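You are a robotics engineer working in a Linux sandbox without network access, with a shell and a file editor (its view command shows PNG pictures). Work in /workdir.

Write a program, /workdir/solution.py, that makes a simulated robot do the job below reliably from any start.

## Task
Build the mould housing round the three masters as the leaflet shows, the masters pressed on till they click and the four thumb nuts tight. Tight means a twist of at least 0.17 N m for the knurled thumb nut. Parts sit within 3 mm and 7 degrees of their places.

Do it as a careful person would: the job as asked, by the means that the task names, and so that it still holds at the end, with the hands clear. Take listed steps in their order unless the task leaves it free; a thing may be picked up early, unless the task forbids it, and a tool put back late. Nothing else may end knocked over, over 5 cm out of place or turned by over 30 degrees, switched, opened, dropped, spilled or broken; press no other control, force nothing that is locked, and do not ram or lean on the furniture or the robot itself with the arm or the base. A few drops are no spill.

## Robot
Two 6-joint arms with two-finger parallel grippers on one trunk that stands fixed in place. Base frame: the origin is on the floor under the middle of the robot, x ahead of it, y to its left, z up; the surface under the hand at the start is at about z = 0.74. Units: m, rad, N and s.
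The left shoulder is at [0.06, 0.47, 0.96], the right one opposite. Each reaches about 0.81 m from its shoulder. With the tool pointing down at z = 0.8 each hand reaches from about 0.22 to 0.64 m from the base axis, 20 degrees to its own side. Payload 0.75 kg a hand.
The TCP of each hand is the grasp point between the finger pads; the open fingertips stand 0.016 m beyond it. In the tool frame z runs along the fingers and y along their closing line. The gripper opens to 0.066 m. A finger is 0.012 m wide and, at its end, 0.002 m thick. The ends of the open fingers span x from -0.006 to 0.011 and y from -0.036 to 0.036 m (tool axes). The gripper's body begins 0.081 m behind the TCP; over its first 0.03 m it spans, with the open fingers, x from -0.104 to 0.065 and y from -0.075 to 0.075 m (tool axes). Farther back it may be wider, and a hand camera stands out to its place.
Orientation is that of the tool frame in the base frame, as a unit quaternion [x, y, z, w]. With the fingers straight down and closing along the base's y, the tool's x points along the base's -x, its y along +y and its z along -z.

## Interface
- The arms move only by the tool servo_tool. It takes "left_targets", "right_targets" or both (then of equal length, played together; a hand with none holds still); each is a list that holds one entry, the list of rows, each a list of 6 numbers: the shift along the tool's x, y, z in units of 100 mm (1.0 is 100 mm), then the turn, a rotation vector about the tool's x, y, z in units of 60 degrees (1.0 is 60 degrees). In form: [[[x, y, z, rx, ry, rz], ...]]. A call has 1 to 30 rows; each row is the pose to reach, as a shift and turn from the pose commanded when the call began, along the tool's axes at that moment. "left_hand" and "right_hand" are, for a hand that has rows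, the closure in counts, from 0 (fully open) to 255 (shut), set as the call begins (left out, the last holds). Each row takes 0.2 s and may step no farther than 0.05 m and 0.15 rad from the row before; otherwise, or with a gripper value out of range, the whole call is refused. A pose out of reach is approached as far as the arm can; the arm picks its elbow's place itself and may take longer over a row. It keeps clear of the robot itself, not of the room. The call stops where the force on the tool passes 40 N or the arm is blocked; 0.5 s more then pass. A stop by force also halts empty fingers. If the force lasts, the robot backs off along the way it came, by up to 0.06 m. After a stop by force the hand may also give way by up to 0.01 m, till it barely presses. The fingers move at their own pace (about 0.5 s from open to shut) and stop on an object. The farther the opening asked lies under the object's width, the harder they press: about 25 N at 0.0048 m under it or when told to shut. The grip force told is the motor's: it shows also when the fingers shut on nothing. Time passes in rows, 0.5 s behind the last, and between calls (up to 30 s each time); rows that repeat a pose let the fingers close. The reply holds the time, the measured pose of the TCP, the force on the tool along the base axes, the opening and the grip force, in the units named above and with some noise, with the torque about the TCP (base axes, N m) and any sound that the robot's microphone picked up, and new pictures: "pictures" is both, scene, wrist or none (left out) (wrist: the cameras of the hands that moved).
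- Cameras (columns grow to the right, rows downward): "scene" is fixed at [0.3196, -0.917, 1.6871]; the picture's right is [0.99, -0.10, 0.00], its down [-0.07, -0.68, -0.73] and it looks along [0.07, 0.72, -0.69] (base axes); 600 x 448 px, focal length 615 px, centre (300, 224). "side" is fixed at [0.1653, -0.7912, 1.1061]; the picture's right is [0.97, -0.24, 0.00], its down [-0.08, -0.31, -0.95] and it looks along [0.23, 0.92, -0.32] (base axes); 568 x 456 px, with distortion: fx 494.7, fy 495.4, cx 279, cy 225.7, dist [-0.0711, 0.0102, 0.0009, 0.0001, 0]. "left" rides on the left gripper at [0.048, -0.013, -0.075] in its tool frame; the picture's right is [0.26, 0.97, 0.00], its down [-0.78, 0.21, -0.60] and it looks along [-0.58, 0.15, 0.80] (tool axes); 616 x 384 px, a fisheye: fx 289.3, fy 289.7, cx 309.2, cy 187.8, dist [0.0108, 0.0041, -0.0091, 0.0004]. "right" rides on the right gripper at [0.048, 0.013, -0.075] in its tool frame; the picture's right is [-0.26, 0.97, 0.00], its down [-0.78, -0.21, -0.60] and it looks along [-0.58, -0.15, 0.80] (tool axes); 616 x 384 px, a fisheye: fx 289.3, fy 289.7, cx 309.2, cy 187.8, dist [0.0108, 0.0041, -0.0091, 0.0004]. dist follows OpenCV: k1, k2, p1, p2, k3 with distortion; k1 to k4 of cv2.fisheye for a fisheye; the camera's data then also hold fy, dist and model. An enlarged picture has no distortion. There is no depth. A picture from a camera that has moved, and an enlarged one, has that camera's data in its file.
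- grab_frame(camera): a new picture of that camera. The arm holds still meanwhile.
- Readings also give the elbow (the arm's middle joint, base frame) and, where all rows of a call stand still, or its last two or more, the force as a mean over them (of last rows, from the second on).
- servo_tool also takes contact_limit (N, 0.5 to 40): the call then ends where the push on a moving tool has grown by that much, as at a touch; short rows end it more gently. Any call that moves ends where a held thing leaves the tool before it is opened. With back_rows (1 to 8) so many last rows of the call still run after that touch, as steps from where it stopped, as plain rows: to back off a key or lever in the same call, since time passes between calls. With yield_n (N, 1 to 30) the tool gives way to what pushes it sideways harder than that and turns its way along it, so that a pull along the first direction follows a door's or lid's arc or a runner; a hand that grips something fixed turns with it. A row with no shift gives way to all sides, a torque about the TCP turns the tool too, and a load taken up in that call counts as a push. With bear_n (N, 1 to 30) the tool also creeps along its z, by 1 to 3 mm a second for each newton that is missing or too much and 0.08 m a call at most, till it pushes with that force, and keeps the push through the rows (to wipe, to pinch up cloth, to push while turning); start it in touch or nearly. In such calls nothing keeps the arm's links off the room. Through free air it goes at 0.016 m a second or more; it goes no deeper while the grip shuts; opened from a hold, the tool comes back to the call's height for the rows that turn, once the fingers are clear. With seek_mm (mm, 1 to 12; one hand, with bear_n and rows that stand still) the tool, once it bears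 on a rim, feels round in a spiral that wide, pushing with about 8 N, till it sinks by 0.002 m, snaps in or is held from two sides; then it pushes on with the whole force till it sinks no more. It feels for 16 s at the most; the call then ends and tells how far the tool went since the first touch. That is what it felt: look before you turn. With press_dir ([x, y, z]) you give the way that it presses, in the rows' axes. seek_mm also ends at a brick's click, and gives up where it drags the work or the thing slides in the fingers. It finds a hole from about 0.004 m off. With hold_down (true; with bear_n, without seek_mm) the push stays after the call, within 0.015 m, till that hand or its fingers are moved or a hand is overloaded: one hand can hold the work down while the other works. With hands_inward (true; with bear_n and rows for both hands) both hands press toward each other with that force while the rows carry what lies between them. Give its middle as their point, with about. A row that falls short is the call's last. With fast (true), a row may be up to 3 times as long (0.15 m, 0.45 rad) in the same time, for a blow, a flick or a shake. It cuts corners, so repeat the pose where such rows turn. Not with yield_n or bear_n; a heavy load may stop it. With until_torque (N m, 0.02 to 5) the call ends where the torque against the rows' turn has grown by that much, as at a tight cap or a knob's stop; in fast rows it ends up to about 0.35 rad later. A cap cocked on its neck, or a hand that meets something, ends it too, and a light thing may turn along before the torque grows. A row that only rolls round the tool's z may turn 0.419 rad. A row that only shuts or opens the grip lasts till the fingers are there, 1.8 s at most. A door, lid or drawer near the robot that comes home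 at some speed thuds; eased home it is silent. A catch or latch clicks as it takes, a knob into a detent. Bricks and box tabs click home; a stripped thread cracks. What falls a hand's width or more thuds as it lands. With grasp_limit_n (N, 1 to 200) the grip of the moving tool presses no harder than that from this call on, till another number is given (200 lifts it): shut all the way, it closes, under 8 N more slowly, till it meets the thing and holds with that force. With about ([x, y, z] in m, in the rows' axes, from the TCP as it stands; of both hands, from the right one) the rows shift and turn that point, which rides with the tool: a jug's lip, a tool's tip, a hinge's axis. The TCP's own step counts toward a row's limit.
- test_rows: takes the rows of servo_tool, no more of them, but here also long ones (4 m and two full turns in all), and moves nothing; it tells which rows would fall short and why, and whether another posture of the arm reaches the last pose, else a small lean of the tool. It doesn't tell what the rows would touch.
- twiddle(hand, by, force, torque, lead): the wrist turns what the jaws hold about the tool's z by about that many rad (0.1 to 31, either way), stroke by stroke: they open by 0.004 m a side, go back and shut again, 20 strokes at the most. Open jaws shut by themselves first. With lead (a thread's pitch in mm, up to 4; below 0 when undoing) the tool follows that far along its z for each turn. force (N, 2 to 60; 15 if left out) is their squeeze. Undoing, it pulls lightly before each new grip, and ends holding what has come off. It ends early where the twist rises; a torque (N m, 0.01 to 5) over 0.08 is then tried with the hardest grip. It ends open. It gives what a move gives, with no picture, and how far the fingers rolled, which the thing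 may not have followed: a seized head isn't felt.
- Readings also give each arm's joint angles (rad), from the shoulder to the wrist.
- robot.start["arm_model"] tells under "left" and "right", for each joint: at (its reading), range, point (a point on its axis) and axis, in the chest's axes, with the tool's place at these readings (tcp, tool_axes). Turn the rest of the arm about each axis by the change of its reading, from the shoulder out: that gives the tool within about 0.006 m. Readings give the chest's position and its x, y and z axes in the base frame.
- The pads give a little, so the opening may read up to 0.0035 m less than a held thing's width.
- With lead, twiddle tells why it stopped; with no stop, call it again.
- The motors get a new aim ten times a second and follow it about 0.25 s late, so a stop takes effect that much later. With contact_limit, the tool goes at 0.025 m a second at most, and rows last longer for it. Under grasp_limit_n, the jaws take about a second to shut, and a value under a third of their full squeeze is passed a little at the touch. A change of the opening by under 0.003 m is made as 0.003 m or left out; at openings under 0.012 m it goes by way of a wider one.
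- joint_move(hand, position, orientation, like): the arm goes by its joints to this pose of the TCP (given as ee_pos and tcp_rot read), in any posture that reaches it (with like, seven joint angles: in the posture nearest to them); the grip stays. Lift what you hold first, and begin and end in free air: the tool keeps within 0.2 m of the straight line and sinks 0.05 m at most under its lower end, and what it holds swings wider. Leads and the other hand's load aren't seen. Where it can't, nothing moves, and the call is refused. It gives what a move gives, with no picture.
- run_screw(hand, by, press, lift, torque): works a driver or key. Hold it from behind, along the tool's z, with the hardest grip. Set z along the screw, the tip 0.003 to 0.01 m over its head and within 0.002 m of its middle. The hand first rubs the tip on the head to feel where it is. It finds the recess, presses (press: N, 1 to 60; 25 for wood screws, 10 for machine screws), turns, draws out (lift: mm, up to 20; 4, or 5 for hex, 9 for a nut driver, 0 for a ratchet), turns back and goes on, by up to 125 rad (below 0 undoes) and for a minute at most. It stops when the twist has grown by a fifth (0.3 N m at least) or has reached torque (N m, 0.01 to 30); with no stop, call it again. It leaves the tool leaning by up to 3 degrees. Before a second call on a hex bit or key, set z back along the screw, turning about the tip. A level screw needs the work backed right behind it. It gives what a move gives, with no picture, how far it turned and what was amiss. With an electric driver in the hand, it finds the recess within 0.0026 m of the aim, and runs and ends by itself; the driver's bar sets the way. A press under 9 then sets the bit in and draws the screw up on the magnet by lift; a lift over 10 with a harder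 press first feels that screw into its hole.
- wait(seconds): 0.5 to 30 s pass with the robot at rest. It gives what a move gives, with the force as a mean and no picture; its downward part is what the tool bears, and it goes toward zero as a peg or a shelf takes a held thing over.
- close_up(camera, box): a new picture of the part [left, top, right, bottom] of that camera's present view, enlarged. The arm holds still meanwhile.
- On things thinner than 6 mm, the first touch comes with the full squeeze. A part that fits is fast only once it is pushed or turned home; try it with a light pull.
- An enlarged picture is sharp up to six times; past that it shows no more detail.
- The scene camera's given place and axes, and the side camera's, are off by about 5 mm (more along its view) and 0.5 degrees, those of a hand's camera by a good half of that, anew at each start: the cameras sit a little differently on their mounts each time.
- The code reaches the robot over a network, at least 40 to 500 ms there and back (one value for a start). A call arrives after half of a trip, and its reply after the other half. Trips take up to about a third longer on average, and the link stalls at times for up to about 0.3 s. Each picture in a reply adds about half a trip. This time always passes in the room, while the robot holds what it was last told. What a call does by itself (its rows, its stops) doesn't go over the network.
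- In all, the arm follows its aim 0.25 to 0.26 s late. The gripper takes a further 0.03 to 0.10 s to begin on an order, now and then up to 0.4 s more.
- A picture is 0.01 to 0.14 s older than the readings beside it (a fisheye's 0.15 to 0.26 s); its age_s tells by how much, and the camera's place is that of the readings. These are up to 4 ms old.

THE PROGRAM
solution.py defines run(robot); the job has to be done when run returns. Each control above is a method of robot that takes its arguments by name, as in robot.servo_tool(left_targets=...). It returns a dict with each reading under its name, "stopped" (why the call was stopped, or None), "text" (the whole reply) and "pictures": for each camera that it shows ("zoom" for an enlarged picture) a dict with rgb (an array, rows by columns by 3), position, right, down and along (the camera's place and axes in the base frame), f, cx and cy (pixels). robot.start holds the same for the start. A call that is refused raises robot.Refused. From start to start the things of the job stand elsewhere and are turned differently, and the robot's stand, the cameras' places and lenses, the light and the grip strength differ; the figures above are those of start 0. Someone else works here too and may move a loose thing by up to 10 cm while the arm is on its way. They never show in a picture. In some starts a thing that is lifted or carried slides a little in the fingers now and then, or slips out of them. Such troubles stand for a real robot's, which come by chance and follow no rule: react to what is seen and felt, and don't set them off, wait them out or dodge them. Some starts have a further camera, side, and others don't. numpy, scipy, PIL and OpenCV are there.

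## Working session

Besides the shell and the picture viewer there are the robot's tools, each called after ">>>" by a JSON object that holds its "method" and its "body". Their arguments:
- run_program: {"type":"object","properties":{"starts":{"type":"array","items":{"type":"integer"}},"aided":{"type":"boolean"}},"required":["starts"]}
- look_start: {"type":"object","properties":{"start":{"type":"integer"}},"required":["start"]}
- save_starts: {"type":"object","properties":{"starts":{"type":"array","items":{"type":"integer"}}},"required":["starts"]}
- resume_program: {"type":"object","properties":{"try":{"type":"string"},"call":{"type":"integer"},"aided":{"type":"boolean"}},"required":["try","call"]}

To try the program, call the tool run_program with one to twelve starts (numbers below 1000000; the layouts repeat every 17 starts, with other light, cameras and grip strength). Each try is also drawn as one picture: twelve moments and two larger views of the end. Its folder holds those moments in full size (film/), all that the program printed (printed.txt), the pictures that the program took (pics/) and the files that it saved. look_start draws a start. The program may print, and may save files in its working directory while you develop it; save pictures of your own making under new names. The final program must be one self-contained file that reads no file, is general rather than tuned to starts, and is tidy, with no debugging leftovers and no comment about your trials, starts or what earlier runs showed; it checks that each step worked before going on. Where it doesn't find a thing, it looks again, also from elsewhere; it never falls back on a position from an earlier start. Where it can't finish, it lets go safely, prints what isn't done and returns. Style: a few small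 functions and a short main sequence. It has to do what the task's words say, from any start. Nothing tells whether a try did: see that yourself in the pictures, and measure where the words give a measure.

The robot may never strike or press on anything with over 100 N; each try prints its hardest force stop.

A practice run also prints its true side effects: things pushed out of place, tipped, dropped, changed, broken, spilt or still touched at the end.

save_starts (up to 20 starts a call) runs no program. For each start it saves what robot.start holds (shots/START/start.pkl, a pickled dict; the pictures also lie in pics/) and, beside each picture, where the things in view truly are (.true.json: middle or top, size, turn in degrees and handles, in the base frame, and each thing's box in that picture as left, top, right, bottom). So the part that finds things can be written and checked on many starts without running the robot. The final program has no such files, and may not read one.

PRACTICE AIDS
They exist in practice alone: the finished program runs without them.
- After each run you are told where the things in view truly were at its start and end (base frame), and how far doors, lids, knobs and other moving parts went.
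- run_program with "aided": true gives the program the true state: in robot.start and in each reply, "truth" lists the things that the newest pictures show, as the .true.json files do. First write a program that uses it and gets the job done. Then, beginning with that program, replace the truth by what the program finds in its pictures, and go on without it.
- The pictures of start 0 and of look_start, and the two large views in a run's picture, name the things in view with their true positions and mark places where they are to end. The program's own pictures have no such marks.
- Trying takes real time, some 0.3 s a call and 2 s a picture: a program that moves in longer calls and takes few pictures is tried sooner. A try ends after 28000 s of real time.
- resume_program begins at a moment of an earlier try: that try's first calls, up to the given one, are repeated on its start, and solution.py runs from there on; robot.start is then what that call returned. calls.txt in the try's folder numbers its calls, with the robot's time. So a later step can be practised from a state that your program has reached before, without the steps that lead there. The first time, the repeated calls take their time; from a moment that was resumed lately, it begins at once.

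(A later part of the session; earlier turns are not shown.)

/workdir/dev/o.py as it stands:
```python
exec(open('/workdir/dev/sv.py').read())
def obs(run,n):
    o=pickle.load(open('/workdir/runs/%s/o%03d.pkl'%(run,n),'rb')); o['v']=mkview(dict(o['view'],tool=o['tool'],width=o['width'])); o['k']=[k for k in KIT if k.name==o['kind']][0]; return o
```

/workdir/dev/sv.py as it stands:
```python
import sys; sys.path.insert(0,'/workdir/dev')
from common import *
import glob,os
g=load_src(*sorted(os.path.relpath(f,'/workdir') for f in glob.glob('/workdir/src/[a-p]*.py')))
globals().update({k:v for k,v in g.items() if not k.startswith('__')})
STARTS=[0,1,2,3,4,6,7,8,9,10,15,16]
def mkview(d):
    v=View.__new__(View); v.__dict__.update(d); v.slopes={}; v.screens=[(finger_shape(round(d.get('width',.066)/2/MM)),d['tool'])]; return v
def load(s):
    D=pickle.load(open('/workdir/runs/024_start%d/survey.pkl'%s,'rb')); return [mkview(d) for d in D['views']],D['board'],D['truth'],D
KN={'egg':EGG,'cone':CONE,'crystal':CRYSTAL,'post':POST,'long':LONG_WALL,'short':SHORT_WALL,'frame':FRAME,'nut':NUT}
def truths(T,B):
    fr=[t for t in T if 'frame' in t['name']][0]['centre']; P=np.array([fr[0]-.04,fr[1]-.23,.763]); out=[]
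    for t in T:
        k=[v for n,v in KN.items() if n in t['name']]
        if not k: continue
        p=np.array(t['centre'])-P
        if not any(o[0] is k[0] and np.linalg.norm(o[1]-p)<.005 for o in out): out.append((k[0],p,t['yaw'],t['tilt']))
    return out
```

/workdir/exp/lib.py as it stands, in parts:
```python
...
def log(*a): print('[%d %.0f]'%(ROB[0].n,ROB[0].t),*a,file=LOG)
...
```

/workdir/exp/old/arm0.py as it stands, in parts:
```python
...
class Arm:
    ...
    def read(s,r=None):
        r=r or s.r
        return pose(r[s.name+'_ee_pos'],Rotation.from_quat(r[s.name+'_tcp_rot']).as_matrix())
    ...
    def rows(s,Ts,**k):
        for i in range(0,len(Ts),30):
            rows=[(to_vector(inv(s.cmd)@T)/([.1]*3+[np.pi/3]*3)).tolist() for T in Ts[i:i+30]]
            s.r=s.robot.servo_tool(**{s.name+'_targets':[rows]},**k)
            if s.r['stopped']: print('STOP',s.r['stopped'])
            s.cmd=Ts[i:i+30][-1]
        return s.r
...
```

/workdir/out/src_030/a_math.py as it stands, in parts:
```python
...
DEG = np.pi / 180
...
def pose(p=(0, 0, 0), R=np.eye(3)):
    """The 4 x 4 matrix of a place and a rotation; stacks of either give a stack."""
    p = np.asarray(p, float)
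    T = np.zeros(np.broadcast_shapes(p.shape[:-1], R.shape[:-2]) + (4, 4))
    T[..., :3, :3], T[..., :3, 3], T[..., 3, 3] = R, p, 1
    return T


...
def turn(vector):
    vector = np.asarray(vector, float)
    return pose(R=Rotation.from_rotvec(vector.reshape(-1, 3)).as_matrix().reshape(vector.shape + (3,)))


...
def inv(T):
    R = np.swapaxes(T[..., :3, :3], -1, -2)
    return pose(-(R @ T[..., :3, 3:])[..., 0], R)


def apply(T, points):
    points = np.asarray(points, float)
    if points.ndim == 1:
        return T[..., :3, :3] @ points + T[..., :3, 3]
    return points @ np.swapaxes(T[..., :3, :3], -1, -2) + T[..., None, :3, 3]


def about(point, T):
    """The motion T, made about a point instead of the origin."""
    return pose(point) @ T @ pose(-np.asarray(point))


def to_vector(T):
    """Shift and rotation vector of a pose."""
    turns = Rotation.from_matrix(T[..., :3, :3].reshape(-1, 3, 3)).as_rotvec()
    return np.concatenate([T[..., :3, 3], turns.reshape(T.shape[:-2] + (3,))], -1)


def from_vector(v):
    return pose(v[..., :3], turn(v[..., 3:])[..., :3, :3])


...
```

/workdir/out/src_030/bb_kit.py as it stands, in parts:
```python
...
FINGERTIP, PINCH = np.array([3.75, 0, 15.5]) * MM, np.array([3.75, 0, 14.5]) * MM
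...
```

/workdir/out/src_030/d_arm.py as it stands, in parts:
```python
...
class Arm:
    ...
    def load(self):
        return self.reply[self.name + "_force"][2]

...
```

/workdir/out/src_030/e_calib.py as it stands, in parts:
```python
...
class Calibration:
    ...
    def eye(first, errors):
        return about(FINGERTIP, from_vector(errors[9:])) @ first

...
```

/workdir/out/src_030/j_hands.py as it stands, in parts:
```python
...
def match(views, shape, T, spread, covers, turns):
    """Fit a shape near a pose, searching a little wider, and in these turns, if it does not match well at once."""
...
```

View /workdir/out/t.jpg

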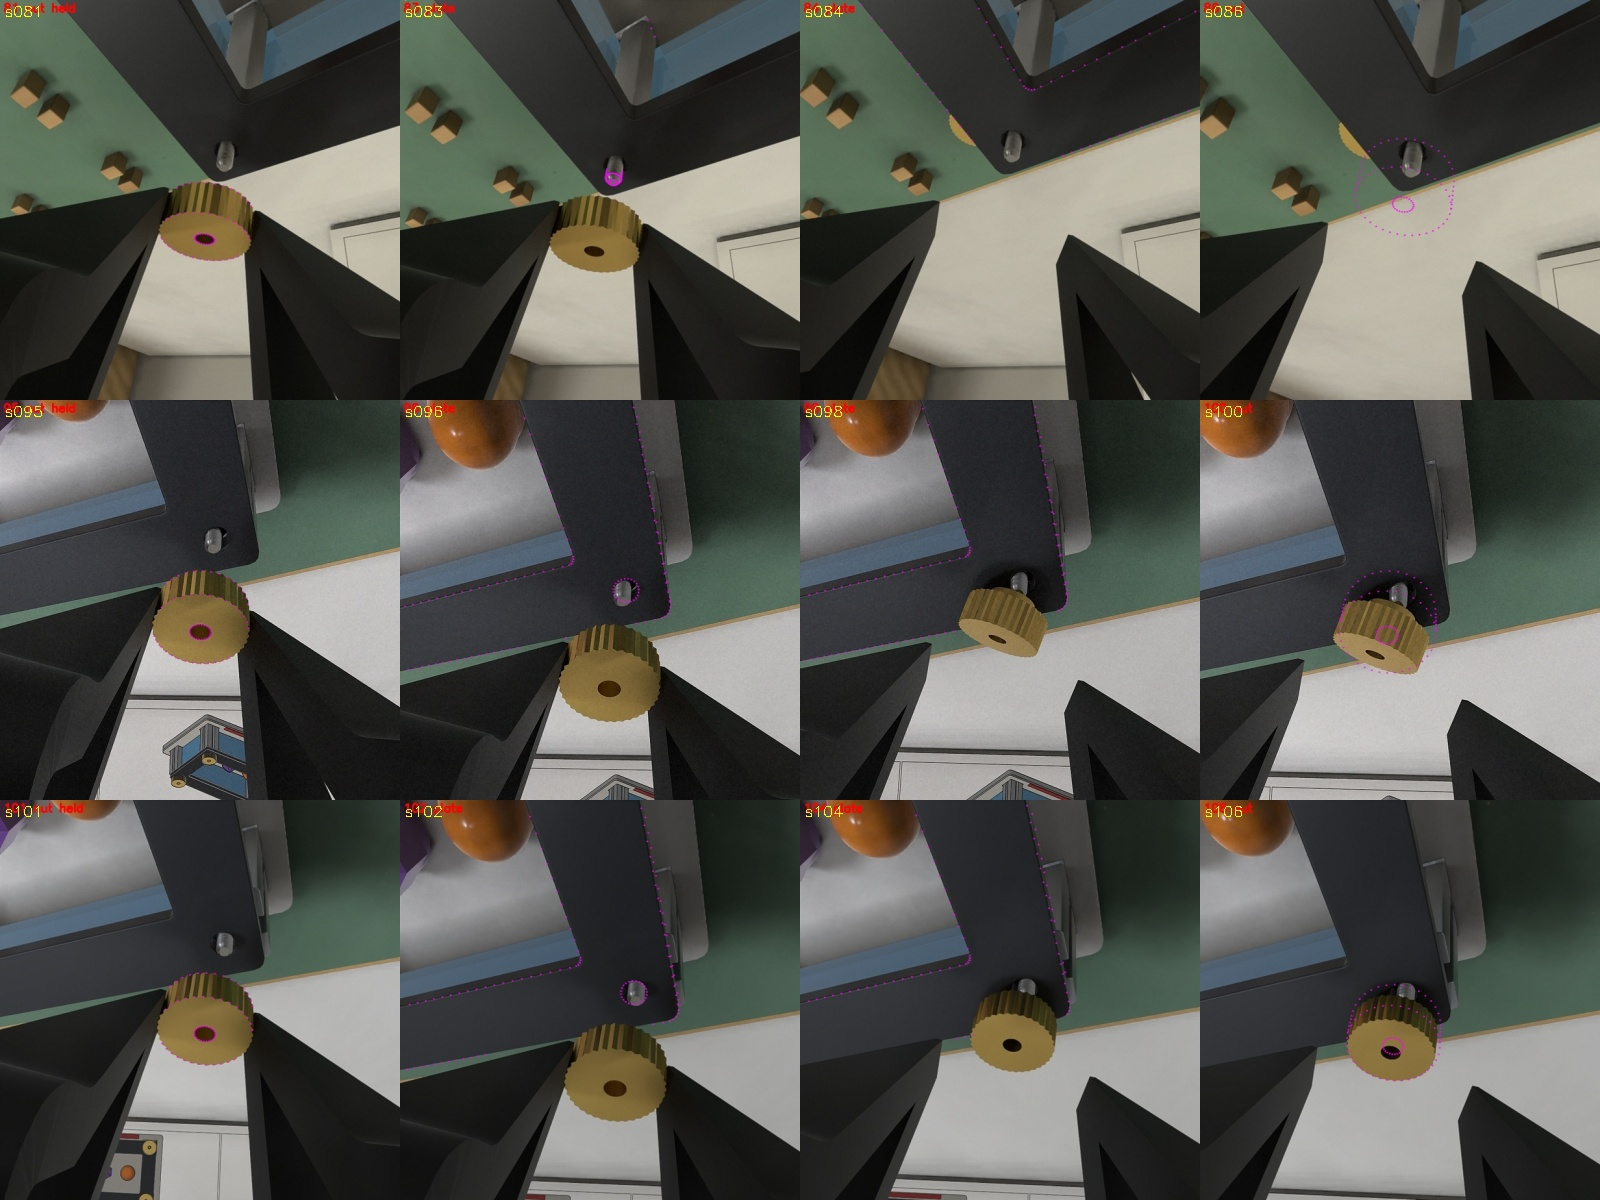

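```bash
cd /workdir; st(){ awk -F'[][]' -v a=$2 -v b=$3 '$2>=a&&$2<=b' runs/030_start$1/steps.txt; }; echo 41; st 41 972 998; echo 43; st 43 1050 1080; echo 36 first; st 36 900 904; echo 37ok; st 37 995 1013
```

```text
41
[973] l dz -2.0 h 9.0 miss [-0.2 -0.1] rot [-0.2  0.1  0.2] load -1.8 w 23.8
[974] l dz -2.0 h 9.1 miss [0.3 0. ] rot [-0.2 -0.   0.2] load -1.6 w 23.8
[975] l dz -2.0 h 9.1 miss [1.4 1.2] rot [ 0.1 -0.2  0.1] load -1.4 w 23.8
[976] l dz -2.0 h 9.0 miss [0.2 0.1] rot [-0.1 -0.1  0.1] load -1.3 w 23.8
[977] l dz -2.0 h 9.2 miss [ 0.7 -0.5] rot [-0.3 -0.2  0.1] load -0.3 w 23.8
[978] l dz -2.0 h 9.3 miss [ 1.6 -1.2] rot [-0.5 -0.5  0.1] load 0.7 w 23.8
[979] l dz -2.0 h 5.1 miss [-0.1  0.1] rot [-0.3 -0.3  0.1] load 0.6 w 23.8
[980] l dz -1.2 h 4.7 miss [-0. -0.] rot [-0.4 -0.3  0. ] load 1.0 w 23.8
[981] l dz -1.5 h 3.8 miss [-0.2  0. ] rot [-0.5 -0.4  0. ] load 0.6 w 23.8
[982] l dz -1.5 h 3.0 miss [-0.1 -0.1] rot [-0.5 -0.6  0. ] load 0.1 w 23.8
[983] l dz -1.5 h 2.9 miss [-0.2 -0.1] rot [-0.5 -0.6  0. ] load 0.7 w 23.8
[984] l dz -1.5 h 2.4 miss [-0.7  0.2] rot [-0.3 -0.4 -0.1] load 1.3 w 23.9
[985] l dz -1.5 h 2.4 miss [-0.6  0.1] rot [-0.3 -0.5 -0.1] load 2.1 w 23.8
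[986] l dz -1.5 h 2.3 miss [-0.1 -0.2] rot [-0.5 -0.6 -0.2] load 3.6 w 23.8
[987] l dz -1.5 h 2.3 miss [-0.  -0.3] rot [-0.5 -0.7 -0.2] load 4.2 w 23.8
[988] l dz -1.5 h 2.1 miss [ 0.9 -1.2] rot [-0.5 -0.8 -0.1] load 4.4 w 23.8
[989] l dz -1.5 h 2.1 miss [ 1.4 -1.6] rot [-0.7 -1.  -0.2] load 5.8 w 23.8
[990] l dz -1.5 h 1.8 miss [ 1.8 -2.1] rot [-0.8 -1.1 -0.3] load 7.3 w 23.8
[991] l dz -1.5 h 0.7 miss [ 2.1 -2.2] rot [-0.9 -1.1 -0.3] load 7.0 w 23.8
[992] l dz -1.5 h 0.7 miss [ 2.2 -2.2] rot [-0.9 -1.2 -0.3] load 9.0 w 23.8
[993] l dz -1.5 h 0.5 miss [ 2.6 -2.5] rot [-0.9 -1.3 -0.3] load 10.7 w 23.8
[994] l dz 5.0 h 0.6 miss [ 2.6 -2.5] rot [-0.9 -1.3 -0.3] load 5.7 w 23.8
[996] l dz 8.0 h -0.8 miss [-2.5  2.5] rot [0.6 0.8 0.2] load -4.3 w 36.8
[997] l dz 4.5 h 2.6 miss [-1.6  0.8] rot [ 0.3  0.6 -0.1] load -5.1 w 36.8
[998] l dz 4.5 h 8.6 miss [-1.  -0.5] rot [-0.1  0.3 -0.1] load -3.9 w 36.8
43
[1050] l dz -2.0 h 6.9 miss [0.5 0.8] rot [ 0.2 -0.3 -0.1] load -0.5 w 23.8
[1051] l dz -2.0 h 7.6 miss [2.7 1. ] rot [ 0.1 -0.7 -0.1] load -0.9 w 23.8
[1052] l dz -2.0 h 7.4 miss [ 3.5 -0.8] rot [-0.4 -1.1 -0. ] load 0.5 w 23.8
[1053] l dz -2.0 h 6.0 miss [ 1.  -0.3] rot [-0.4 -0.3  0.2] load 0.1 w 23.8
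[1054] l dz -1.8 h 4.9 miss [ 0.8 -0.4] rot [-0.4 -0.5  0.2] load 1.8 w 23.8
[1055] l dz -1.2 h 2.1 miss [-1.  1.] rot [-0.4 -0.2  0.2] load 0.5 w 22.1
[1056] l dz 0.0 h 2.0 miss [-1.  1.] rot [-0.4 -0.2  0.2] load 0.6 w 22.1
[1057] l dz 0.0 h 1.9 miss [-1.2  1. ] rot [-0.4 -0.2  0.2] load 0.7 w 22.1
[1058] l dz 0.0 h 2.1 miss [ 0.7 -0.7] rot [-0.6 -0.6 -0.2] load 0.7 w 22.1
[1059] l dz 0.0 h 1.5 miss [-1.4  0.7] rot [-0.2 -0.3 -0.3] load 0.1 w 22.1
[1060] l dz 0.0 h 1.6 miss [-1.6  1. ] rot [-0.2 -0.2 -0.3] load -0.5 w 22.1
[1061] l dz 0.0 h 1.8 miss [-0.8  0.6] rot [-0.3 -0.4 -0.1] load -0.1 w 22.1
[1062] l dz 0.0 h 3.0 miss [0.1 0.1] rot [-0.4 -0.4 -0.1] load -0.5 w 22.1
[1063] l dz -1.5 h 3.1 miss [0.3 0. ] rot [-0.4 -0.4 -0.1] load -0.2 w 22.1
[1064] l dz -1.5 h 3.1 miss [ 1.  -0.6] rot [-0.6 -0.6  0. ] load 1.2 w 22.1
[1065] l dz -1.5 h 2.6 miss [ 1.9 -1.1] rot [-0.6 -0.7  0. ] load 2.3 w 22.1
[1066] l dz -1.5 h 1.3 miss [ 2.2 -1.3] rot [-0.7 -0.8  0. ] load 1.4 w 22.1
[1067] l dz -1.5 h 0.1 miss [ 0.7 -1.1] rot [-0.6 -0.5  0.1] load 2.8 w 22.1
[1068] l dz -1.5 h 0.0 miss [ 0.7 -1.2] rot [-0.6 -0.5  0.1] load 3.7 w 22.1
[1069] l dz -1.5 h -1.5 miss [ 1.1 -0.9] rot [-0.6 -0.6 -0. ] load 2.1 w 22.1
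[1070] l dz -1.2 h -2.8 miss [ 1.2 -1. ] rot [-0.4 -0.4  0. ] load 3.0 w 22.1
[1071] l dz -2.2 h -3.0 miss [ 1.2 -1. ] rot [-0.4 -0.4  0. ] load 5.0 w 22.1
[1072] l dz -2.0 h -3.9 miss [ 2.1 -1.1] rot [-0.8 -0.7 -0. ] load 8.1 w 22.4
[1073] l dz -1.2 h -4.1 miss [ 2.2 -1.1] rot [-0.7 -0.7 -0. ] load 6.0 w 22.4
[1074] l dz -1.2 h -4.1 miss [ 2.2 -1. ] rot [-0.5 -0.8 -0.1] load 7.2 w 22.4
[1075] l dz -1.2 h -4.1 miss [ 2.4 -1.2] rot [-0.6 -0.9 -0.1] load 9.0 w 22.4
[1076] l dz -1.2 h -4.3 miss [ 2.4 -1.6] rot [-0.8 -1.1 -0.2] load 9.2 w 22.4
[1078] l dz 8.0 h -3.3 miss [-3.1  2.3] rot [0.5 0.8 0. ] load -4.6 w 36.2
[1079] l dz 4.5 h 2.7 miss [-1.   0.6] rot [0.  0.5 0.2] load -3.5 w 36.2
[1080] l dz 4.5 h 6.8 miss [-1.2  0.5] rot [0.  0.5 0.2] load -3.8 w 36.2
36 first
[904] l dz -2.0 h 10.7 miss [-0.6 -0.3] rot [ 0.2 -0.2 -0.2] load 1.2 w 23.8
37ok
[995] r dz 0.0 h 2.7 miss [0.7 0.1] rot [-0.1 -0.4  0.1] load 1.8 w 23.4
[996] r dz 0.0 h 0.8 miss [-1.3 -0.7] rot [-0.3  0.2 -0.1] load 0.1 w 23.4
[997] r dz 0.0 h 1.1 miss [ 0.  -1.2] rot [-0.2 -0.  -0.2] load 1.3 w 23.7
[998] r dz 0.0 h 1.0 miss [ 0.1 -1.1] rot [-0.2  0.  -0.3] load 0.8 w 23.7
[999] r dz 0.0 h 0.9 miss [ 0.1 -1.1] rot [-0.2  0.  -0.3] load 1.1 w 23.7
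[1000] r dz 0.0 h 0.9 miss [ 0.1 -1. ] rot [0.1 0.2 0.2] load 1.6 w 23.7
[1001] r dz 0.0 h 0.8 miss [ 0.1 -1.1] rot [0.1 0.2 0.2] load 0.6 w 23.7
[1002] r dz -1.5 h 0.6 miss [ 0.3 -0.9] rot [-0.1  0.  -0.1] load 2.4 w 23.7
[1003] r dz -1.5 h 0.5 miss [ 0.2 -0.8] rot [ 0.2  0.3 -0.1] load 3.6 w 23.7
[1004] r dz -1.5 h 0.4 miss [ 0.2 -0.6] rot [ 0.3  0.2 -0.3] load 4.8 w 23.7
[1005] r dz -1.5 h -0.6 miss [ 0.3 -0.4] rot [ 0.2  0.2 -0.1] load 5.6 w 23.4
[1006] r dz -1.5 h -0.7 miss [ 0.4 -0.3] rot [ 0.2  0.2 -0.1] load 6.8 w 23.4
[1007] r dz -1.5 h -0.7 miss [ 0.6 -0.1] rot [ 0.4  0.1 -0.1] load 8.0 w 23.4
[1008] r dz -1.5 h -0.8 miss [0.8 0. ] rot [ 0.4  0.1 -0.1] load 9.1 w 23.4
[1009] r dz -1.5 h -0.5 miss [2.4 1.8] rot [ 0.9 -0.3 -0.1] load 8.2 w 22.5
[1010] r dz 8.0 h -0.4 miss [2.5 1.8] rot [ 0.9 -0.4  0. ] load 5.6 w 22.5
[1012] r dz 8.0 h -1.1 miss [-2.  -1.6] rot [-0.4  0.6 -0.1] load -3.4 w 36.3
[1013] r dz 4.5 h 0.8 miss [-1.5 -2.7] rot [-0.8  0.4  0. ] load -2.9 w 36.3
```

```bash
cd /workdir; ls runs/030_start45 | grep -v '^[so][0-9]' ; ls runs/030_start45/pics | tail -5; cat runs/030_start45/pics/$(ls runs/030_start45/pics | grep json | tail -1); sed -n 1125,1131p runs/030_start45/calls.txt | cut -c1-200
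```

```text
calls.txt
film
film.png
log.txt
pics
printed.txt
solution.py
state0.pkl
state1.pkl
state10.pkl
state11.pkl
state12.pkl
state13.pkl
state2.pkl
state3.pkl
state4.pkl
state5.pkl
state6.pkl
state7.pkl
state8.pkl
state9.pkl
steps.txt
survey1165.pkl
survey554.pkl
survey69.pkl
977_zoom.png
979_zoom.json
979_zoom.png
980_zoom.json
980_zoom.png
{"position": [0.4184, 0.1023, 0.9335], "right": [0.9672, 0.2527, -0.0259], "down": [0.2278, -0.8177, 0.5286], "along": [0.1124, -0.5171, -0.8485], "f": 305.2, "cx": 110.5, "cy": 355.5, "age_s": 0.188}1125 1593.7 s servo_tool
1126 1595.5 s servo_tool
1127 1597.4 s servo_tool
1128 1597.7 s close_up
1129 1598.2 s close_up
1130 1599.6 s servo_tool
1131 1602.0 s servo_tool
```

```bash
cd /workdir; cat > /tmp/a.py <<'E'
exec(open('/workdir/dev/o.py').read())
import json,re
np.set_printoptions(precision=1,suppress=True,linewidth=200)
for s in (45,37,34):
    run='030_start%d'%s; rows=[]
    for l in open('runs/%s/log.txt'%run):
        m=re.match(r'\[(\d+) \d+\]\s+(\d+) (.*?) +fit',l)
        if not m: continue
        call,n=int(m[1]),int(m[2])
        try: o=obs(run,n)
        except Exception as e: continue
        f=[x for x in ('runs/%s/pics/%03d_zoom.json'%(run,c) for c in (call,)) if os.path.exists(x)]
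        if not f: continue
        j=json.load(open(f[0])); T=pose(j['position'],Rotation.from_matrix(np.c_[j['right'],j['down'],j['along']]).as_matrix())
        E=inv(o['v'].read)@T; rows.append((call,m[3],E))
    for side in (1,-1):
        R=[r for r in rows if r[2][1,3]*side>0]; med=np.median([to_vector(r[2]) for r in R],0)
        for c,k,E in R:
            d=to_vector(E@inv(from_vector(med))); tip=(apply(E@inv(from_vector(med)),FINGERTIP)-FINGERTIP)*1000
            if np.linalg.norm(tip)>0.5: print(s,c,k,tip,d[3:]/DEG)
        print(s,side,len(R))
E
python3 /tmp/a.py
```

```text
45 182 crystal [ 189.8  165.8 -141.8] [ 7.7 37.9 70.8]
45 231 cone [  53.1  -15.3 -106.3] [40.7 47.5 48.5]
45 404 post [-176.    48.1  -78.7] [  8.8 -60.4  -6.7]
45 500 post held [-171.2  -37.7  -51. ] [ 1.2 12.1 37.5]
45 662 post [136.8 218.1  95.8] [-56.9 -11.2  67.4]
45 1010 nut [337.6 200.8 -77.9] [ 39.5  12.1 130.5]
45 1023 nut [  0.2 395.5  48. ] [ -44.1   -0.4 -155.4]
45 1089 nut held [-255.6  370.9   31. ] [ -43.9   -2.7 -174.4]
45 1 8
45 362 post held [ 63.5  72.  -49.4] [-39.6  47.7 -78.2]
45 788 short wall held [130.8 -78.5  18.5] [-2.2 14.5 50.1]
45 858 short wall held [ 231.6  -51.3 -185.3] [-15.9 -77.1  14.7]
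45 861 short wall held [-129.9 -138.1   -1.5] [ 5.2 15.1 15.9]
45 -1 4
37 1 1
37 218 cone [-84.   15.4  31.1] [-9.8 27.7 -4.1]
37 268 cone held [  95.7  104.  -166.3] [-37.  -23.4 -34.2]
37 567 post [ 230.1 -432.1  -70.9] [ 63.8 -37.8 101.8]
37 1100 nut [   4.7 -199.2 -219.3] [-10.1 -96.1  57.2]
37 1209 nut [ -74.6 -105.5   32. ] [ 15.2  34.2 112.4]
37 -1 5
34 295 cone held [-168.5  -23.5   35.3] [-20.7 -31.8 -57.7]
34 387 post [308.3 107.7 -89.2] [-11.9  14.   36.8]
34 390 post [-262.5  106.8   -5.4] [-27.  -19.3 -34.6]
34 665 long wall held [-44.4 154.9 -24.5] [11.5 -2.1 74.6]
34 836 short wall held [403.1 143.   15.5] [-12.2  16.2 123.2]
34 1123 nut [ -4.1 169.   48.2] [ 39.1 -22.8 159.6]
34 1 6
34 -1 1
```

```bash
cd /workdir; ls runs/030_start45/pics | grep json | sort -n | wc -l; ls runs/030_start45/pics | grep json | sort -n | tail -8 | tr '\n' ' '; grep -c 'close_up\|grab_frame' runs/030_start45/calls.txt;  ls runs/030_start45/pics | grep json | sort -n | head -12 | tr '\n' ' '; grep 'close_up\|grab_frame' runs/030_start45/calls.txt | head -12 | tr '\n' ';'; grep 'close_up\|grab_frame' runs/030_start45/calls.txt | tail -4
```

```text
203
1347_left.json 1349_left.json 1354_right.json 1356_right.json 1358_right.json 1360_right.json 1362_right.json 1364_right.json 199
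000_left.json 000_right.json 000_scene.json 000_side.json 005_left.json 008_zoom.json 010_zoom.json 013_zoom.json 016_zoom.json 018_zoom.json 022_zoom.json 025_zoom.json 4 7.9 s grab_frame;6 13.9 s close_up;8 16.4 s close_up;10 19.7 s close_up;12 25.0 s close_up;14 28.6 s close_up;17 36.4 s close_up;19 40.8 s close_up;21 43.3 s close_up;27 63.5 s close_up;29 65.9 s close_up;31 68.8 s close_up;1293 1903.9 s grab_frame
1295 1907.0 s grab_frame
1297 1909.9 s grab_frame
1299 1912.8 s grab_frame
```

```bash
cd /workdir; cat > /tmp/a.py <<'E'
exec(open('/workdir/dev/o.py').read())
import json,re
np.set_printoptions(precision=1,suppress=True,linewidth=200)
for s in (45,37,34,41):
    run='030_start%d'%s; rows=[]
    calls=[int(l.split()[0]) for l in open('runs/%s/calls.txt'%run) if 'close_up' in l or 'grab_frame' in l]
    fs=sorted((f for f in glob.glob('runs/%s/pics/*.json'%run) if '/000_' not in f),key=lambda f:int(os.path.basename(f).split('_')[0]))
    F=dict(zip(calls,fs))
    for l in open('runs/%s/log.txt'%run):
        m=re.match(r'\[(\d+) \d+\]\s+(\d+) (.*?) +fit',l)
        if not m: continue
        call,n=int(m[1]),int(m[2])
        o=obs(run,n)
        j=json.load(open(F[call])); T=pose(j['position'],Rotation.from_matrix(np.c_[j['right'],j['down'],j['along']]).as_matrix())
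        E=inv(o['v'].read)@T; rows.append((call,m[3],E))
    for side in (1,-1):
        R=[r for r in rows if r[2][1,3]*side>0]; med=np.median([to_vector(r[2]) for r in R],0); big=[]
        for c,k,E in R:
            D=E@inv(from_vector(med)); d=to_vector(D); tip=(apply(D,FINGERTIP)-FINGERTIP)*1000; big.append(np.linalg.norm(tip))
            if np.linalg.norm(tip)>1.0: print(s,c,k,tip,d[3:]/DEG)
        print(s,side,len(R),np.percentile(big,[50,75,90,100]))
E
python3 /tmp/a.py
```

```text
45 279 cone held [-1.   0.5 -0. ] [-0.1 -0.1 -0. ]
45 281 cone held [-0.5  1.   0.1] [-0.1 -0.   0. ]
45 323 cone [-0.6  0.8 -0.8] [-0.1 -0.2  0. ]
45 682 long wall held [ 0.9  1.  -0.7] [-0.3  0.1 -0.1]
45 718 long wall [ 0.9 -0.4  0.6] [ 0.   0.1 -0.1]
45 858 short wall held [ 0.8 -0.4 -0.8] [ 0.   0.1 -0. ]
45 861 short wall held [-1.  -0.6 -0.3] [ 0.1 -0.   0.1]
45 952 nut [ 1.  -0.2 -0.4] [ 0.1  0.  -0. ]
45 967 nut held [-0.4  1.   0. ] [-0.1 -0.1  0. ]
45 1003 nut [-0.4  1.  -0.5] [-0.1 -0.  -0. ]
45 1010 nut [-0.8  0.6 -1.8] [-0.1 -0.2  0. ]
45 1 31 [0.9 1.1 1.2 2.1]
45 101 egg [0.9 0.3 0.4] [ 0.  -0.1 -0. ]
45 261 cone [0.8 0.2 0.6] [ 0.  -0.1 -0. ]
45 339 post held [1.  0.1 0.4] [-0.  -0.  -0.1]
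45 471 post held [ 2.  -0.4 -2.2] [ 0.2  0.2 -0. ]
45 500 post held [ 3.3 -1.6 -3.5] [0.5 0.4 0.1]
45 803 short wall held [-0.6  0.1  1.4] [-0.  -0.1 -0. ]
45 1129 nut [2.1 0.4 3.3] [-0.   0.7  0. ]
45 -1 56 [0.6 0.8 1.  5.1]
37 218 cone [ 0.3  1.4 -0.1] [ 0.  -0.1 -0. ]
37 231 cone held [-0.1  0.9 -0.6] [ 0.1 -0.  -0.1]
37 234 cone held [-1.  -0.2 -0.2] [-0.   0.1  0. ]
37 246 cone [-1.  -0.3 -0.1] [-0.1  0.  -0. ]
37 249 cone [0.3 1.2 0.2] [ 0.  0. -0.]
37 266 cone held [0.1 1.1 0.2] [-0.  -0.   0.1]
37 737 long wall held [-1.   0.1 -0.4] [-0.1  0.  -0.1]
37 801 short wall held [ 1.   0.8 -0.8] [ 0.  -0.1  0. ]
37 869 short wall held [-0.8  0.9  0.3] [0.1 0.1 0.1]
37 1017 nut [ 0.4  0.7 -0.8] [ 0.1 -0.   0. ]
37 1024 nut [ 0.1  0.6 -1.9] [ 0.  -0.2 -0. ]
37 1030 nut [ 1.1 -0.4  1. ] [ 0.3 -0.2 -0.5]
37 1052 nut [ 0.7  0.8 -0.1] [ 0.1  0.  -0. ]
37 1264 nut [-0.1 -0.9  0.8] [ 0.1 -0.1  0.1]
37 1318 nut held [-0.8  1.   0.2] [-0.1  0.1  0.1]
37 1320 nut held [-1.   0.4  0.6] [0.1 0.  0.1]
37 1354 nut [-0.8  0.7  0.2] [0.1 0.1 0. ]
37 1 49 [0.9 1.1 1.3 2. ]
37 123 egg [ 1.  -0.  -0.1] [-0.   0.   0.1]
37 180 crystal held [ 1.  -0.  -0.1] [-0. -0. -0.]
37 565 post [1.1 0.3 0.1] [ 0. -0.  0.]
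37 612 post held [ 1.1 -0.5  0.2] [0.1 0.  0. ]
37 816 short wall held [-0.5  0.9  1. ] [-0.  -0.   0.1]
37 973 frame [-0.2  1.  -0.2] [-0.1 -0.   0. ]
37 1143 nut [1.2 0.3 0.1] [-0.1  0.1 -0. ]
37 1151 nut [1.7 0.9 2.1] [-0.1  0.2 -0.1]
37 1173 nut [-0.9 -0.8 -0.1] [ 0.1 -0.1 -0.1]
37 -1 53 [0.7 0.9 1.1 2.9]
34 162 crystal [-0.2  1.1  0.1] [ 0.  -0.   0.1]
34 175 crystal held [-0.5  1.1 -0.2] [-0.  -0.   0.1]
34 551 long wall [-0.   1.  -0.4] [ 0.  -0.1 -0. ]
34 567 long wall held [-0.2  1.1 -0. ] [-0.  -0.   0.1]
34 601 long wall [-0.2  1.  -0.1] [0.  0.  0.1]
34 665 long wall held [-0.2  1.1 -0.1] [ 0.1 -0.1  0. ]
34 752 long wall [-0.1  1.1 -0. ] [0.1 0.  0. ]
34 754 short wall [0.1 1.1 0. ] [0.1 0.  0. ]
34 768 short wall held [ 0.1  1.  -0.2] [ 0.1 -0.   0.1]
34 771 short wall held [ 0.7 -0.7 -0.4] [-0.  -0.   0.1]
34 822 short wall [0.1 1.1 0. ] [ 0.1 -0.   0. ]
34 836 short wall held [ 0.1  1.  -0.1] [0. 0. 0.]
34 936 nut [-1.  -0.3  0.1] [ 0.   0.1 -0.1]
34 946 nut held [-1.2 -0.3 -0.3] [0.1 0.1 0. ]
34 982 nut [-0.7 -1.  -1.1] [-0.  -0.   0.1]
34 988 nut [ 0.4 -0.9 -0.2] [-0.1 -0.  -0. ]
34 998 nut [ 0.3 -0.9 -0.4] [-0.1 -0.   0. ]
34 1005 nut [ 0.5 -0.9 -0.2] [-0.1  0.1  0. ]
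34 1019 nut [ 0.1 -1.  -0.1] [-0.  0. -0.]
34 1028 nut [ 0.3 -1.1  0.3] [-0.1  0.1  0. ]
34 1209 nut [-1.5 -0.9 -0. ] [ 0.1 -0.   0.1]
34 1334 nut held [ 1.  -0.5 -0.2] [ 0. -0.  0.]
34 1346 nut [ 1.  -0.5 -0.4] [ 0. -0. -0.]
34 1 47 [1.  1.1 1.2 1.8]
34 262 cone held [-1.  -0.5  0.3] [-0. -0.  0.]
34 456 post held [-0.1  1.3  0.1] [-0.1  0.1 -0. ]
34 495 post [-1.   0.4  0.5] [-0.  -0.1  0. ]
34 510 post held [-0.9 -0.1  0.7] [-0.1 -0.1 -0.1]
34 513 post held [0.2 1.2 0.2] [-0.2  0.1 -0. ]
34 783 short wall held [-1.4  0.   1.1] [-0.1 -0.2  0. ]
34 -1 53 [0.6 0.9 1.1 1.7]
41 826 nut held [-1.1  0.3 -0.3] [0.1 0.  0. ]
41 883 nut [-0.2  1.5 -1.6] [ 0.1 -0.1 -0.1]
41 889 nut [-0.3  0.5  0.8] [-0.1  0.  -0.2]
41 950 nut [-0.1  1.1 -0.2] [ 0.1 -0.1 -0. ]
41 1 28 [0.4 0.9 1.  2.2]
41 421 post held [ 1.  -0.3 -0. ] [ 0.1  0.1 -0. ]
41 481 post held [ 1.3 -0.3 -0.5] [-0.  0.  0.]
41 665 short wall held [-1.1  0.1  1.1] [ 0.  -0.2 -0. ]
41 -1 54 [0.5 0.7 0.8 1.6]
```

```bash
cd /workdir; cat > solution.py <<'E'
def run(robot):
    r=robot.close_up(camera='left',box=[100,100,300,300]); print(sorted(r)); print(r['text'])
    r=robot.grab_frame(camera='left'); print(sorted(r)); print(r['text'])
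    r=robot.wait(seconds=0.5); print(r['time'])
    r=robot.wait(seconds=0.5); print(r['time'])
E
```

```text
(no output)
```

>>> {"method": "run_program", "body": {"starts": [0]}}

```text
start 0: the program ran to its end; ended at 3 s after 4 calls; force stops 0; side effects: none; picture: runs/031_start0/film.png
truly, at the start (base frame, m): slotted corner post middle [0.373, 0.266, 0.775], turned -26.0 degrees; slotted corner post middle [0.422, 0.323, 0.775], turned -89.0 degrees; slotted corner post middle [0.337, 0.173, 0.775], turned -44.0 degrees; slotted corner post middle [0.256, 0.027, 0.752], turned 28.0 degrees; long acrylic wall middle [0.55, -0.185, 0.773], turned -90.0 degrees; long acrylic wall middle [0.495, -0.185, 0.773], turned -90.0 degrees; short acrylic wall middle [0.44, -0.185, 0.773], turned -90.0 degrees; short acrylic wall middle [0.385, -0.185, 0.773], turned -90.0 degrees; black clamp frame middle [0.51, 0.27, 0.766], turned -90.0 degrees; orange egg master middle [0.339, -0.024, 0.762], turned -140.0 degrees; purple crystal master middle [0.363, 0.125, 0.762], turned -96.0 degrees; red cone master middle [0.375, 0.028, 0.759], turned -31.0 degrees; knurled thumb nut middle [0.441, -0.086, 0.757], turned -24.0 degrees; knurled thumb nut middle [0.38, -0.097, 0.757], turned 117.0 degrees; knurled thumb nut middle [0.487, -0.296, 0.757], turned 159.0 degrees; knurled thumb nut middle [0.364, -0.339, 0.746], turned -122.0 degrees
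truly, at the end (base frame, m): slotted corner post middle [0.373, 0.266, 0.775], turned -26.0 degrees; slotted corner post middle [0.422, 0.323, 0.775], turned -89.0 degrees; slotted corner post middle [0.337, 0.173, 0.775], turned -44.0 degrees; slotted corner post middle [0.256, 0.027, 0.752], turned 28.0 degrees; long acrylic wall middle [0.55, -0.185, 0.773], turned -90.0 degrees; long acrylic wall middle [0.495, -0.185, 0.773], turned -90.0 degrees; short acrylic wall middle [0.44, -0.185, 0.773], turned -90.0 degrees; short acrylic wall middle [0.385, -0.185, 0.773], turned -90.0 degrees; black clamp frame middle [0.51, 0.27, 0.766], turned -90.0 degrees; orange egg master middle [0.339, -0.024, 0.762], turned -140.0 degrees; purple crystal master middle [0.363, 0.125, 0.762], turned -96.0 degrees; red cone master middle [0.375, 0.028, 0.759], turned -31.0 degrees; knurled thumb nut middle [0.441, -0.086, 0.757], turned -24.0 degrees; knurled thumb nut middle [0.38, -0.097, 0.757], turned 117.0 degrees; knurled thumb nut middle [0.487, -0.296, 0.757], turned 159.0 degrees; knurled thumb nut middle [0.364, -0.339, 0.746], turned -122.0 degrees
['2.36 times; it has an f, cx and cy of its own', 'pictures', 'stopped', 'text']
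2.36 times; it has an f, cx and cy of its own
['pictures', 'stopped', 'taken', 'text']
taken
1.8
3.1
```

```bash
cd /workdir; cat > /tmp/a.py <<'E'
exec(open('/workdir/dev/o.py').read())
import json,re
np.set_printoptions(precision=2,suppress=True,linewidth=200)
for s in (45,37,34,41,43):
    run='030_start%d'%s; rows=[]
    calls=[int(l.split()[0]) for l in open('runs/%s/calls.txt'%run) if 'close_up' in l or 'grab_frame' in l]
    fs=sorted((f for f in glob.glob('runs/%s/pics/*.json'%run) if '/000_' not in f),key=lambda f:int(os.path.basename(f).split('_')[0]))
    F=dict(zip(calls,fs))
    for l in open('runs/%s/log.txt'%run):
        m=re.match(r'\[(\d+) \d+\]\s+(\d+) (.*?) +fit',l)
        if not m: continue
        call,n=int(m[1]),int(m[2])
        o=obs(run,n)
        j=json.load(open(F[call])); T=pose(j['position'],Rotation.from_matrix(np.c_[j['right'],j['down'],j['along']]).as_matrix())
        rows.append((call,m[3],o['v'].read,T))
    for side in (1,-1):
        R=[r for r in rows if (inv(r[2])@r[3])[1,3]*side>0]; A=np.array([r[2] for r in R]); C=np.array([r[3] for r in R])
        E0=inv(A[0])@C[0]
        def res(x): return to_vector(inv(pose(x[:3])@about(A[:,:3,3],turn(x[3:6]))@A@E0@from_vector(x[6:]))@C)*([1]*3+[.1]*3)
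        x=np.zeros(12)
        for it in range(8):
            r=res(x); w=(1/np.hypot(1,np.linalg.norm(r,axis=1)/.0003))[:,None]
            J=np.array([((res(x+1e-6*e)-r)*w).ravel() for e in np.eye(12)]).T/1e-6; x-=np.linalg.lstsq(J,(r*w).ravel(),rcond=None)[0]
        r=res(x); print(s,side,'b',x[:3]*1000,x[3:6]/DEG,'E',(E0@from_vector(x[6:]))[:3,3]*1000,to_vector(E0@from_vector(x[6:]))[3:]/DEG,'res',np.percentile(np.linalg.norm(r[:,:3],axis=1)*1000,[50,75,90,97]))
E
python3 /tmp/a.py
```

```text
45 1 b [-0.25  0.83 -0.55] [0.04 0.01 0.11] E [ 48.2   12.91 -74.55] [-25.67 -33.38 100.84] res [0.27 0.49 0.63 1.36]
45 -1 b [-0.23 -0.36  0.55] [0.07 0.02 0.05] E [ 48.14 -12.75 -74.58] [-31.17 -23.96  72.42] res [0.31 0.41 0.61 2.85]
37 1 b [-0.55 -0.45 -0.57] [ 0.02 -0.07  0.04] E [ 48.2   12.81 -74.63] [-25.67 -33.37 100.81] res [0.29 0.38 0.6  1.61]
37 -1 b [ 0.49 -0.04  0.6 ] [-0.02 -0.05  0.03] E [ 48.25 -12.74 -74.54] [-31.16 -23.99  72.46] res [0.29 0.4  0.49 0.67]
34 1 b [ 0.98  0.22 -0.9 ] [-0.02  0.04  0.01] E [ 48.22  12.75 -74.58] [-25.67 -33.38 100.8 ] res [0.22 0.3  0.39 0.59]
34 -1 b [-0.56  0.25  0.69] [-0.03  0.06 -0.03] E [ 48.21 -12.76 -74.6 ] [-31.16 -23.99  72.41] res [0.23 0.35 0.43 0.57]
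41 1 b [-0.29  0.64 -0.64] [ 0.01 -0.07  0.  ] E [ 48.16  12.89 -74.69] [-25.68 -33.37 100.82] res [0.21 0.35 0.54 0.9 ]
41 -1 b [ 0.02 -0.41  0.49] [ 0.   -0.05 -0.  ] E [ 48.22 -12.8  -74.61] [-31.17 -23.99  72.45] res [0.27 0.35 0.49 0.85]
43 1 b [-0.62 -0.44 -0.5 ] [0.03 0.01 0.04] E [ 48.25  12.86 -74.5 ] [-25.69 -33.36 100.72] res [0.3  0.36 0.51 1.  ]
43 -1 b [0.46 0.01 0.48] [ 0.04 -0.03  0.1 ] E [ 48.24 -12.7  -74.63] [-31.18 -23.97  72.42] res [0.27 0.35 0.58 1.05]
```

```bash
cd /workdir; lg(){ awk -F'[][ ]' -v a=$2 -v b=$3 '$2>=a&&$2<=b' runs/030_start$1/log.txt | cut -c1-${4:-150}; }; echo 50; lg 50 205 218; lg 50 300 400 | grep -v 'plate\|; '; echo 44; lg 44 236 285| grep -v '; '; lg 44 655 665; echo 42; lg 42 290 310; lg 42 342 360 | grep -v '; '; echo 40; lg 40 85 131; echo 37; lg 37 255 345
```

```text
50
[210 312] === slot 1 crystal
[210 312]  plan crystal [-136.   98.    6.    0.   60.]  cost 1.6 left angle 15 w 22 cpu 35
[212 316]    11 crystal  fit [-133.5   99.7    6.     0.1   58.9] sup 0.01 150 change [ 2.5 -1.1  0.   0.1  0.1 -0.7]
[212 316] TROUBLE sight_lying:1589 < pick:1641 < carry:2003 < seat:2022 < fill:2039 < persist:2085 the crystal is not where it was
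[300 452]     press h 0.0 stray 0.35 load 8.2 w 21.5
[301 453]     press h 0.1 stray 0.39 load 9.4 w 21.5
[302 454]     press h -0.0 stray 0.40 load 11.4 w 21.5
[303 455]     press h -0.1 stray 0.49 load 14.6 w 21.5
[304 456]     press h -0.2 stray 0.58 load 18.3 w 21.5
[305 457]     press h -0.1 stray 0.65 load 20.5 w 21.5
[306 458]     heard: snap
[306 458]     press h -1.4 stray 1.04 load 21.1 w 21.5
[315 467]    17 crystal  fit [ -1.5   1.   18.4   0.2 119.2] sup 0.47 148 change [ 0.8 -0.4 -0.1 -0.2 -0.  -0.8]
[315 467] === slot 2 cone
[315 467]  plan cone [-101.  -89.    6.    0.    2.]  cost 2.7 left angle 30 w 24 cpu 46
[318 474]    18 cone  fit [-97.7 -87.4   5.9   0.7   2.2] sup 0.12 111 change [ 3.4  1.4 -0.1  0.7 -0.2 -0.1]
[318 474] TROUBLE sight_lying:1589 < pick:1641 < carry:2003 < seat:2022 < fill:2039 < persist:2085 the cone is not where it was
[351 538]  plan cone [-101.  -88.    6.    0.    1.]  cost 2.7 left angle 30 w 24 cpu 50
[353 545]    20 cone  fit [-99.8 -89.    6.4   0.9   0.3] sup 0.26 111 change [ 1.  -0.7  0.4  0.5 -0.8 -0.3]
[353 545] TROUBLE sight_lying:1589 < pick:1641 < carry:2003 < seat:2022 < fill:2039 < persist:2085 the cone is not where it was
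[386 608]  plan cone [-101.  -89.    6.    0.   -3.]  cost 4.2 left angle 30 w 24 cpu 54
[388 616]    22 cone  fit [-98.7 -88.4   6.2   0.8  -3.2] sup 0.18 111 change [ 2.2  0.3  0.2 -0.8  0.2 -0.6]
[388 616] TROUBLE sight_lying:1589 < pick:1641 < carry:2003 < seat:2022 < fill:2039 < persist:2085 the cone is not where it was
44
[238 324]    14 crystal  fit [-154.9  -23.6    6.6    0.4  120.1] sup 0.53 152 change [-0.1  0.5  0.6  0.4  0.1 -0.1]
[238 324]  plan crystal [-155.  -24.    7.    0.  120.]  cost 2.2 left angle 15 w 22 cpu 30
[243 339]    15 crystal  fit [-154.9  -23.6    6.6    0.4  120.1] sup 0.00 165 change [0. 0. 0. 0. 0. 0.]
[243 339] TROUBLE sight_lying:1589 < pick:1641 < carry:2003 < seat:2022 < fill:2039 < persist:2085 the crystal is not where it was
[277 400]    16 plate [ 0.1  0.6 -0.   0.   0.1] sup 0.69 1527
[284 420]  plan crystal [-123. -101.    6.    0.   -3.]  cost 2.9 left angle 30 w 22 cpu 40
[660 797]    47 post  fit [ -45.    74.9   21.     0.4 -179.3] sup 0.82 206 change [-0.2  0.4 -0.  -0.3 -0.1  0.8]
[660 797] === slot 7 long wall
[660 797]  plan long wall [  25. -224.   10.    0.   -0.]  cost inf left angle 0 w 4 cpu 60
[660 797] TROUBLE carry:2012 < seat:2022 < fill:2039 < persist:2085 no way is found to take the long wall to its place
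42
[294 466]    23 crystal  fit [ -0.3   0.5  18.4   0.2 -60.1] sup 0.40 209 change [-0.8 -0.2 -0.2  0.1  0.1 -0.3]
[294 466] === slot 2 cone
[294 466]  plan cone [-108.   34.   -3.  109.   26.]  cost 10.0 left angle 75 w 24 cpu 34
[296 472]    24 cone  fit [-108.6   34.5   -4.5  107.7   25.9] sup 0.82 95 change [ 1.2  0.7  0.5  0.  -1.3  0. ]
[309 489] TROUBLE pick:1649 < carry:2003 < seat:2022 < fill:2039 < persist:2085 the fingers cannot get round the cone
[342 560]    25 plate [-0.5  0.7  0.   0.   0.2] sup 0.70 1444
[342 560]  plan nut [ 132.   81.  -11.   90. -172.]  cost 7.5 left angle 60 w 25 cpu 40
[344 568]    26 nut  fit [ 131.6   81.4  -10.8   89.9 -171.8] sup 0.65 88 change [ 0.1 -0.7  0.3  0.1 -0.1  0. ]
[356 584] TROUBLE pick:1649 < move_aside:1968 < fetch_early:1982 < seat:2019 < fill:2039 < persist:2085 the fingers cannot get round the nut
40
[92 164]    2 egg held fit [-138.2  -19.    37.5    0.3  166.3] sup 0.68 62 change [ 1.   0.4 -1.1  0.4  1.3  0. ]
[92 164]    seat left lean 2 [ 0.  40.  17.5]
[95 172]    3 egg held fit [ -3.8  40.5  36.2   0.9 -15.6] sup 0.54 59 change [ 0.3  0.2 -0.6 -0.1  0.2  0. ]
[96 172]    4 plate [-1.9  0.1 -0.   0.  -0.6] sup 0.45 100
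[104 179]     gate h 7.3 stray 0.15 load 0.6 w 23.4
[117 189]     end h -3.4 stray 1.77 load 3.2 w 23.4
[118 190]     press h -3.6 stray 1.48 load 6.0 w 23.4
[119 191]     press h -3.6 stray 1.22 load 7.3 w 23.4
[120 192]     press h -3.8 stray 1.31 load 13.3 w 23.4
[121 192]     press h -4.1 stray 1.04 load 14.9 w 23.2
[122 193]     press h -4.6 stray 0.86 load 16.9 w 23.2
[123 194]     heard: snap
[123 194]     press h -5.9 stray 0.45 load 21.3 w 23.2
[124 196]     heard: pop
[125 197]     heard: snap
[131 202]    5 egg  fit [ -1.6  41.4  17.5   0.2 -15.3] sup 0.26 92 change [-0.4  1.3 -0.  -0.2  0.   0.2]
[131 202] TROUBLE seat:2031 < fill:2039 < persist:2085 the egg is not seen in its place
37
[266 463]    20 cone held fit [-163.7 -283.1   42.2    2.9  119.8] sup 0.78 81 change [ 1.1 -0.1 -0.2 -0.2  3.5 -0. ]
[266 463]    seat right lean 34 [  0.  -40.   18.5]
[268 468]    21 cone held fit [ -2.3 -39.4  42.8   2.8  30.4] sup 0.53 76 change [ 0.5 -0.1 -0.3  0.4  2.5 -0. ]
[269 468]    22 plate [-0.9 -0.7  0.   0.  -0.1] sup 0.63 181
[281 484]     gate h 8.3 stray 0.40 load 2.4 w 22.8
[295 500]     end h -1.2 stray 2.18 load 9.7 w 22.8
[296 501]     press h -1.4 stray 1.98 load 10.1 w 22.8
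[297 503]     press h -1.5 stray 1.60 load 11.7 w 22.8
[298 504]     press h -1.7 stray 1.59 load 13.2 w 22.8
[299 505]     press h -1.7 stray 1.13 load 16.4 w 22.5
[300 506]     press h -1.8 stray 1.03 load 18.4 w 22.5
[301 507]     press h -1.9 stray 1.13 load 21.9 w 22.5
[302 508]     press h -2.0 stray 0.94 load 23.5 w 22.5
[303 510]     press h -2.0 stray 0.80 load 23.2 w 22.5
[304 511]     press h -2.0 stray 0.86 load 23.7 w 22.5
[312 521]    23 cone  fit [ -0.1 -40.8  18.2   0.2  30.5] sup 0.58 110 change [ 0.7 -0.5 -0.3 -0.  -0.2  0.6]
[314 524]    24 cone  fit [ -0.4 -40.6  18.    0.2  30.5] sup 0.58 112 change [-0.2  0.4 -0.2  0.2  0.  -0. ]
[325 538]     press h 3.5 stray 0.78 load 5.9 w 0.0
[326 539]     press h 2.9 stray 1.74 load 8.3 w 0.0
[327 540]     press h 2.8 stray 2.13 load 12.8 w 0.0
[328 541]     press h 2.9 stray 2.84 load 15.5 w 0.0
[329 542]     press h 2.9 stray 3.72 load 19.0 w 0.0
[330 543]     press h 2.8 stray 3.87 load 21.4 w 0.0
[331 544]     press h 2.8 stray 3.54 load 23.6 w 0.0
[332 546]     press h 2.4 stray 4.37 load 26.6 w 0.0
[333 547]     press h 2.3 stray 4.10 load 28.3 w 0.0
[334 548]     press h 2.2 stray 3.61 load 32.1 w 0.0
[335 549]     press h 1.9 stray 4.14 load 30.3 w 0.0
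[340 556] TROUBLE fill:2044 < persist:2085 the cone does not click
```

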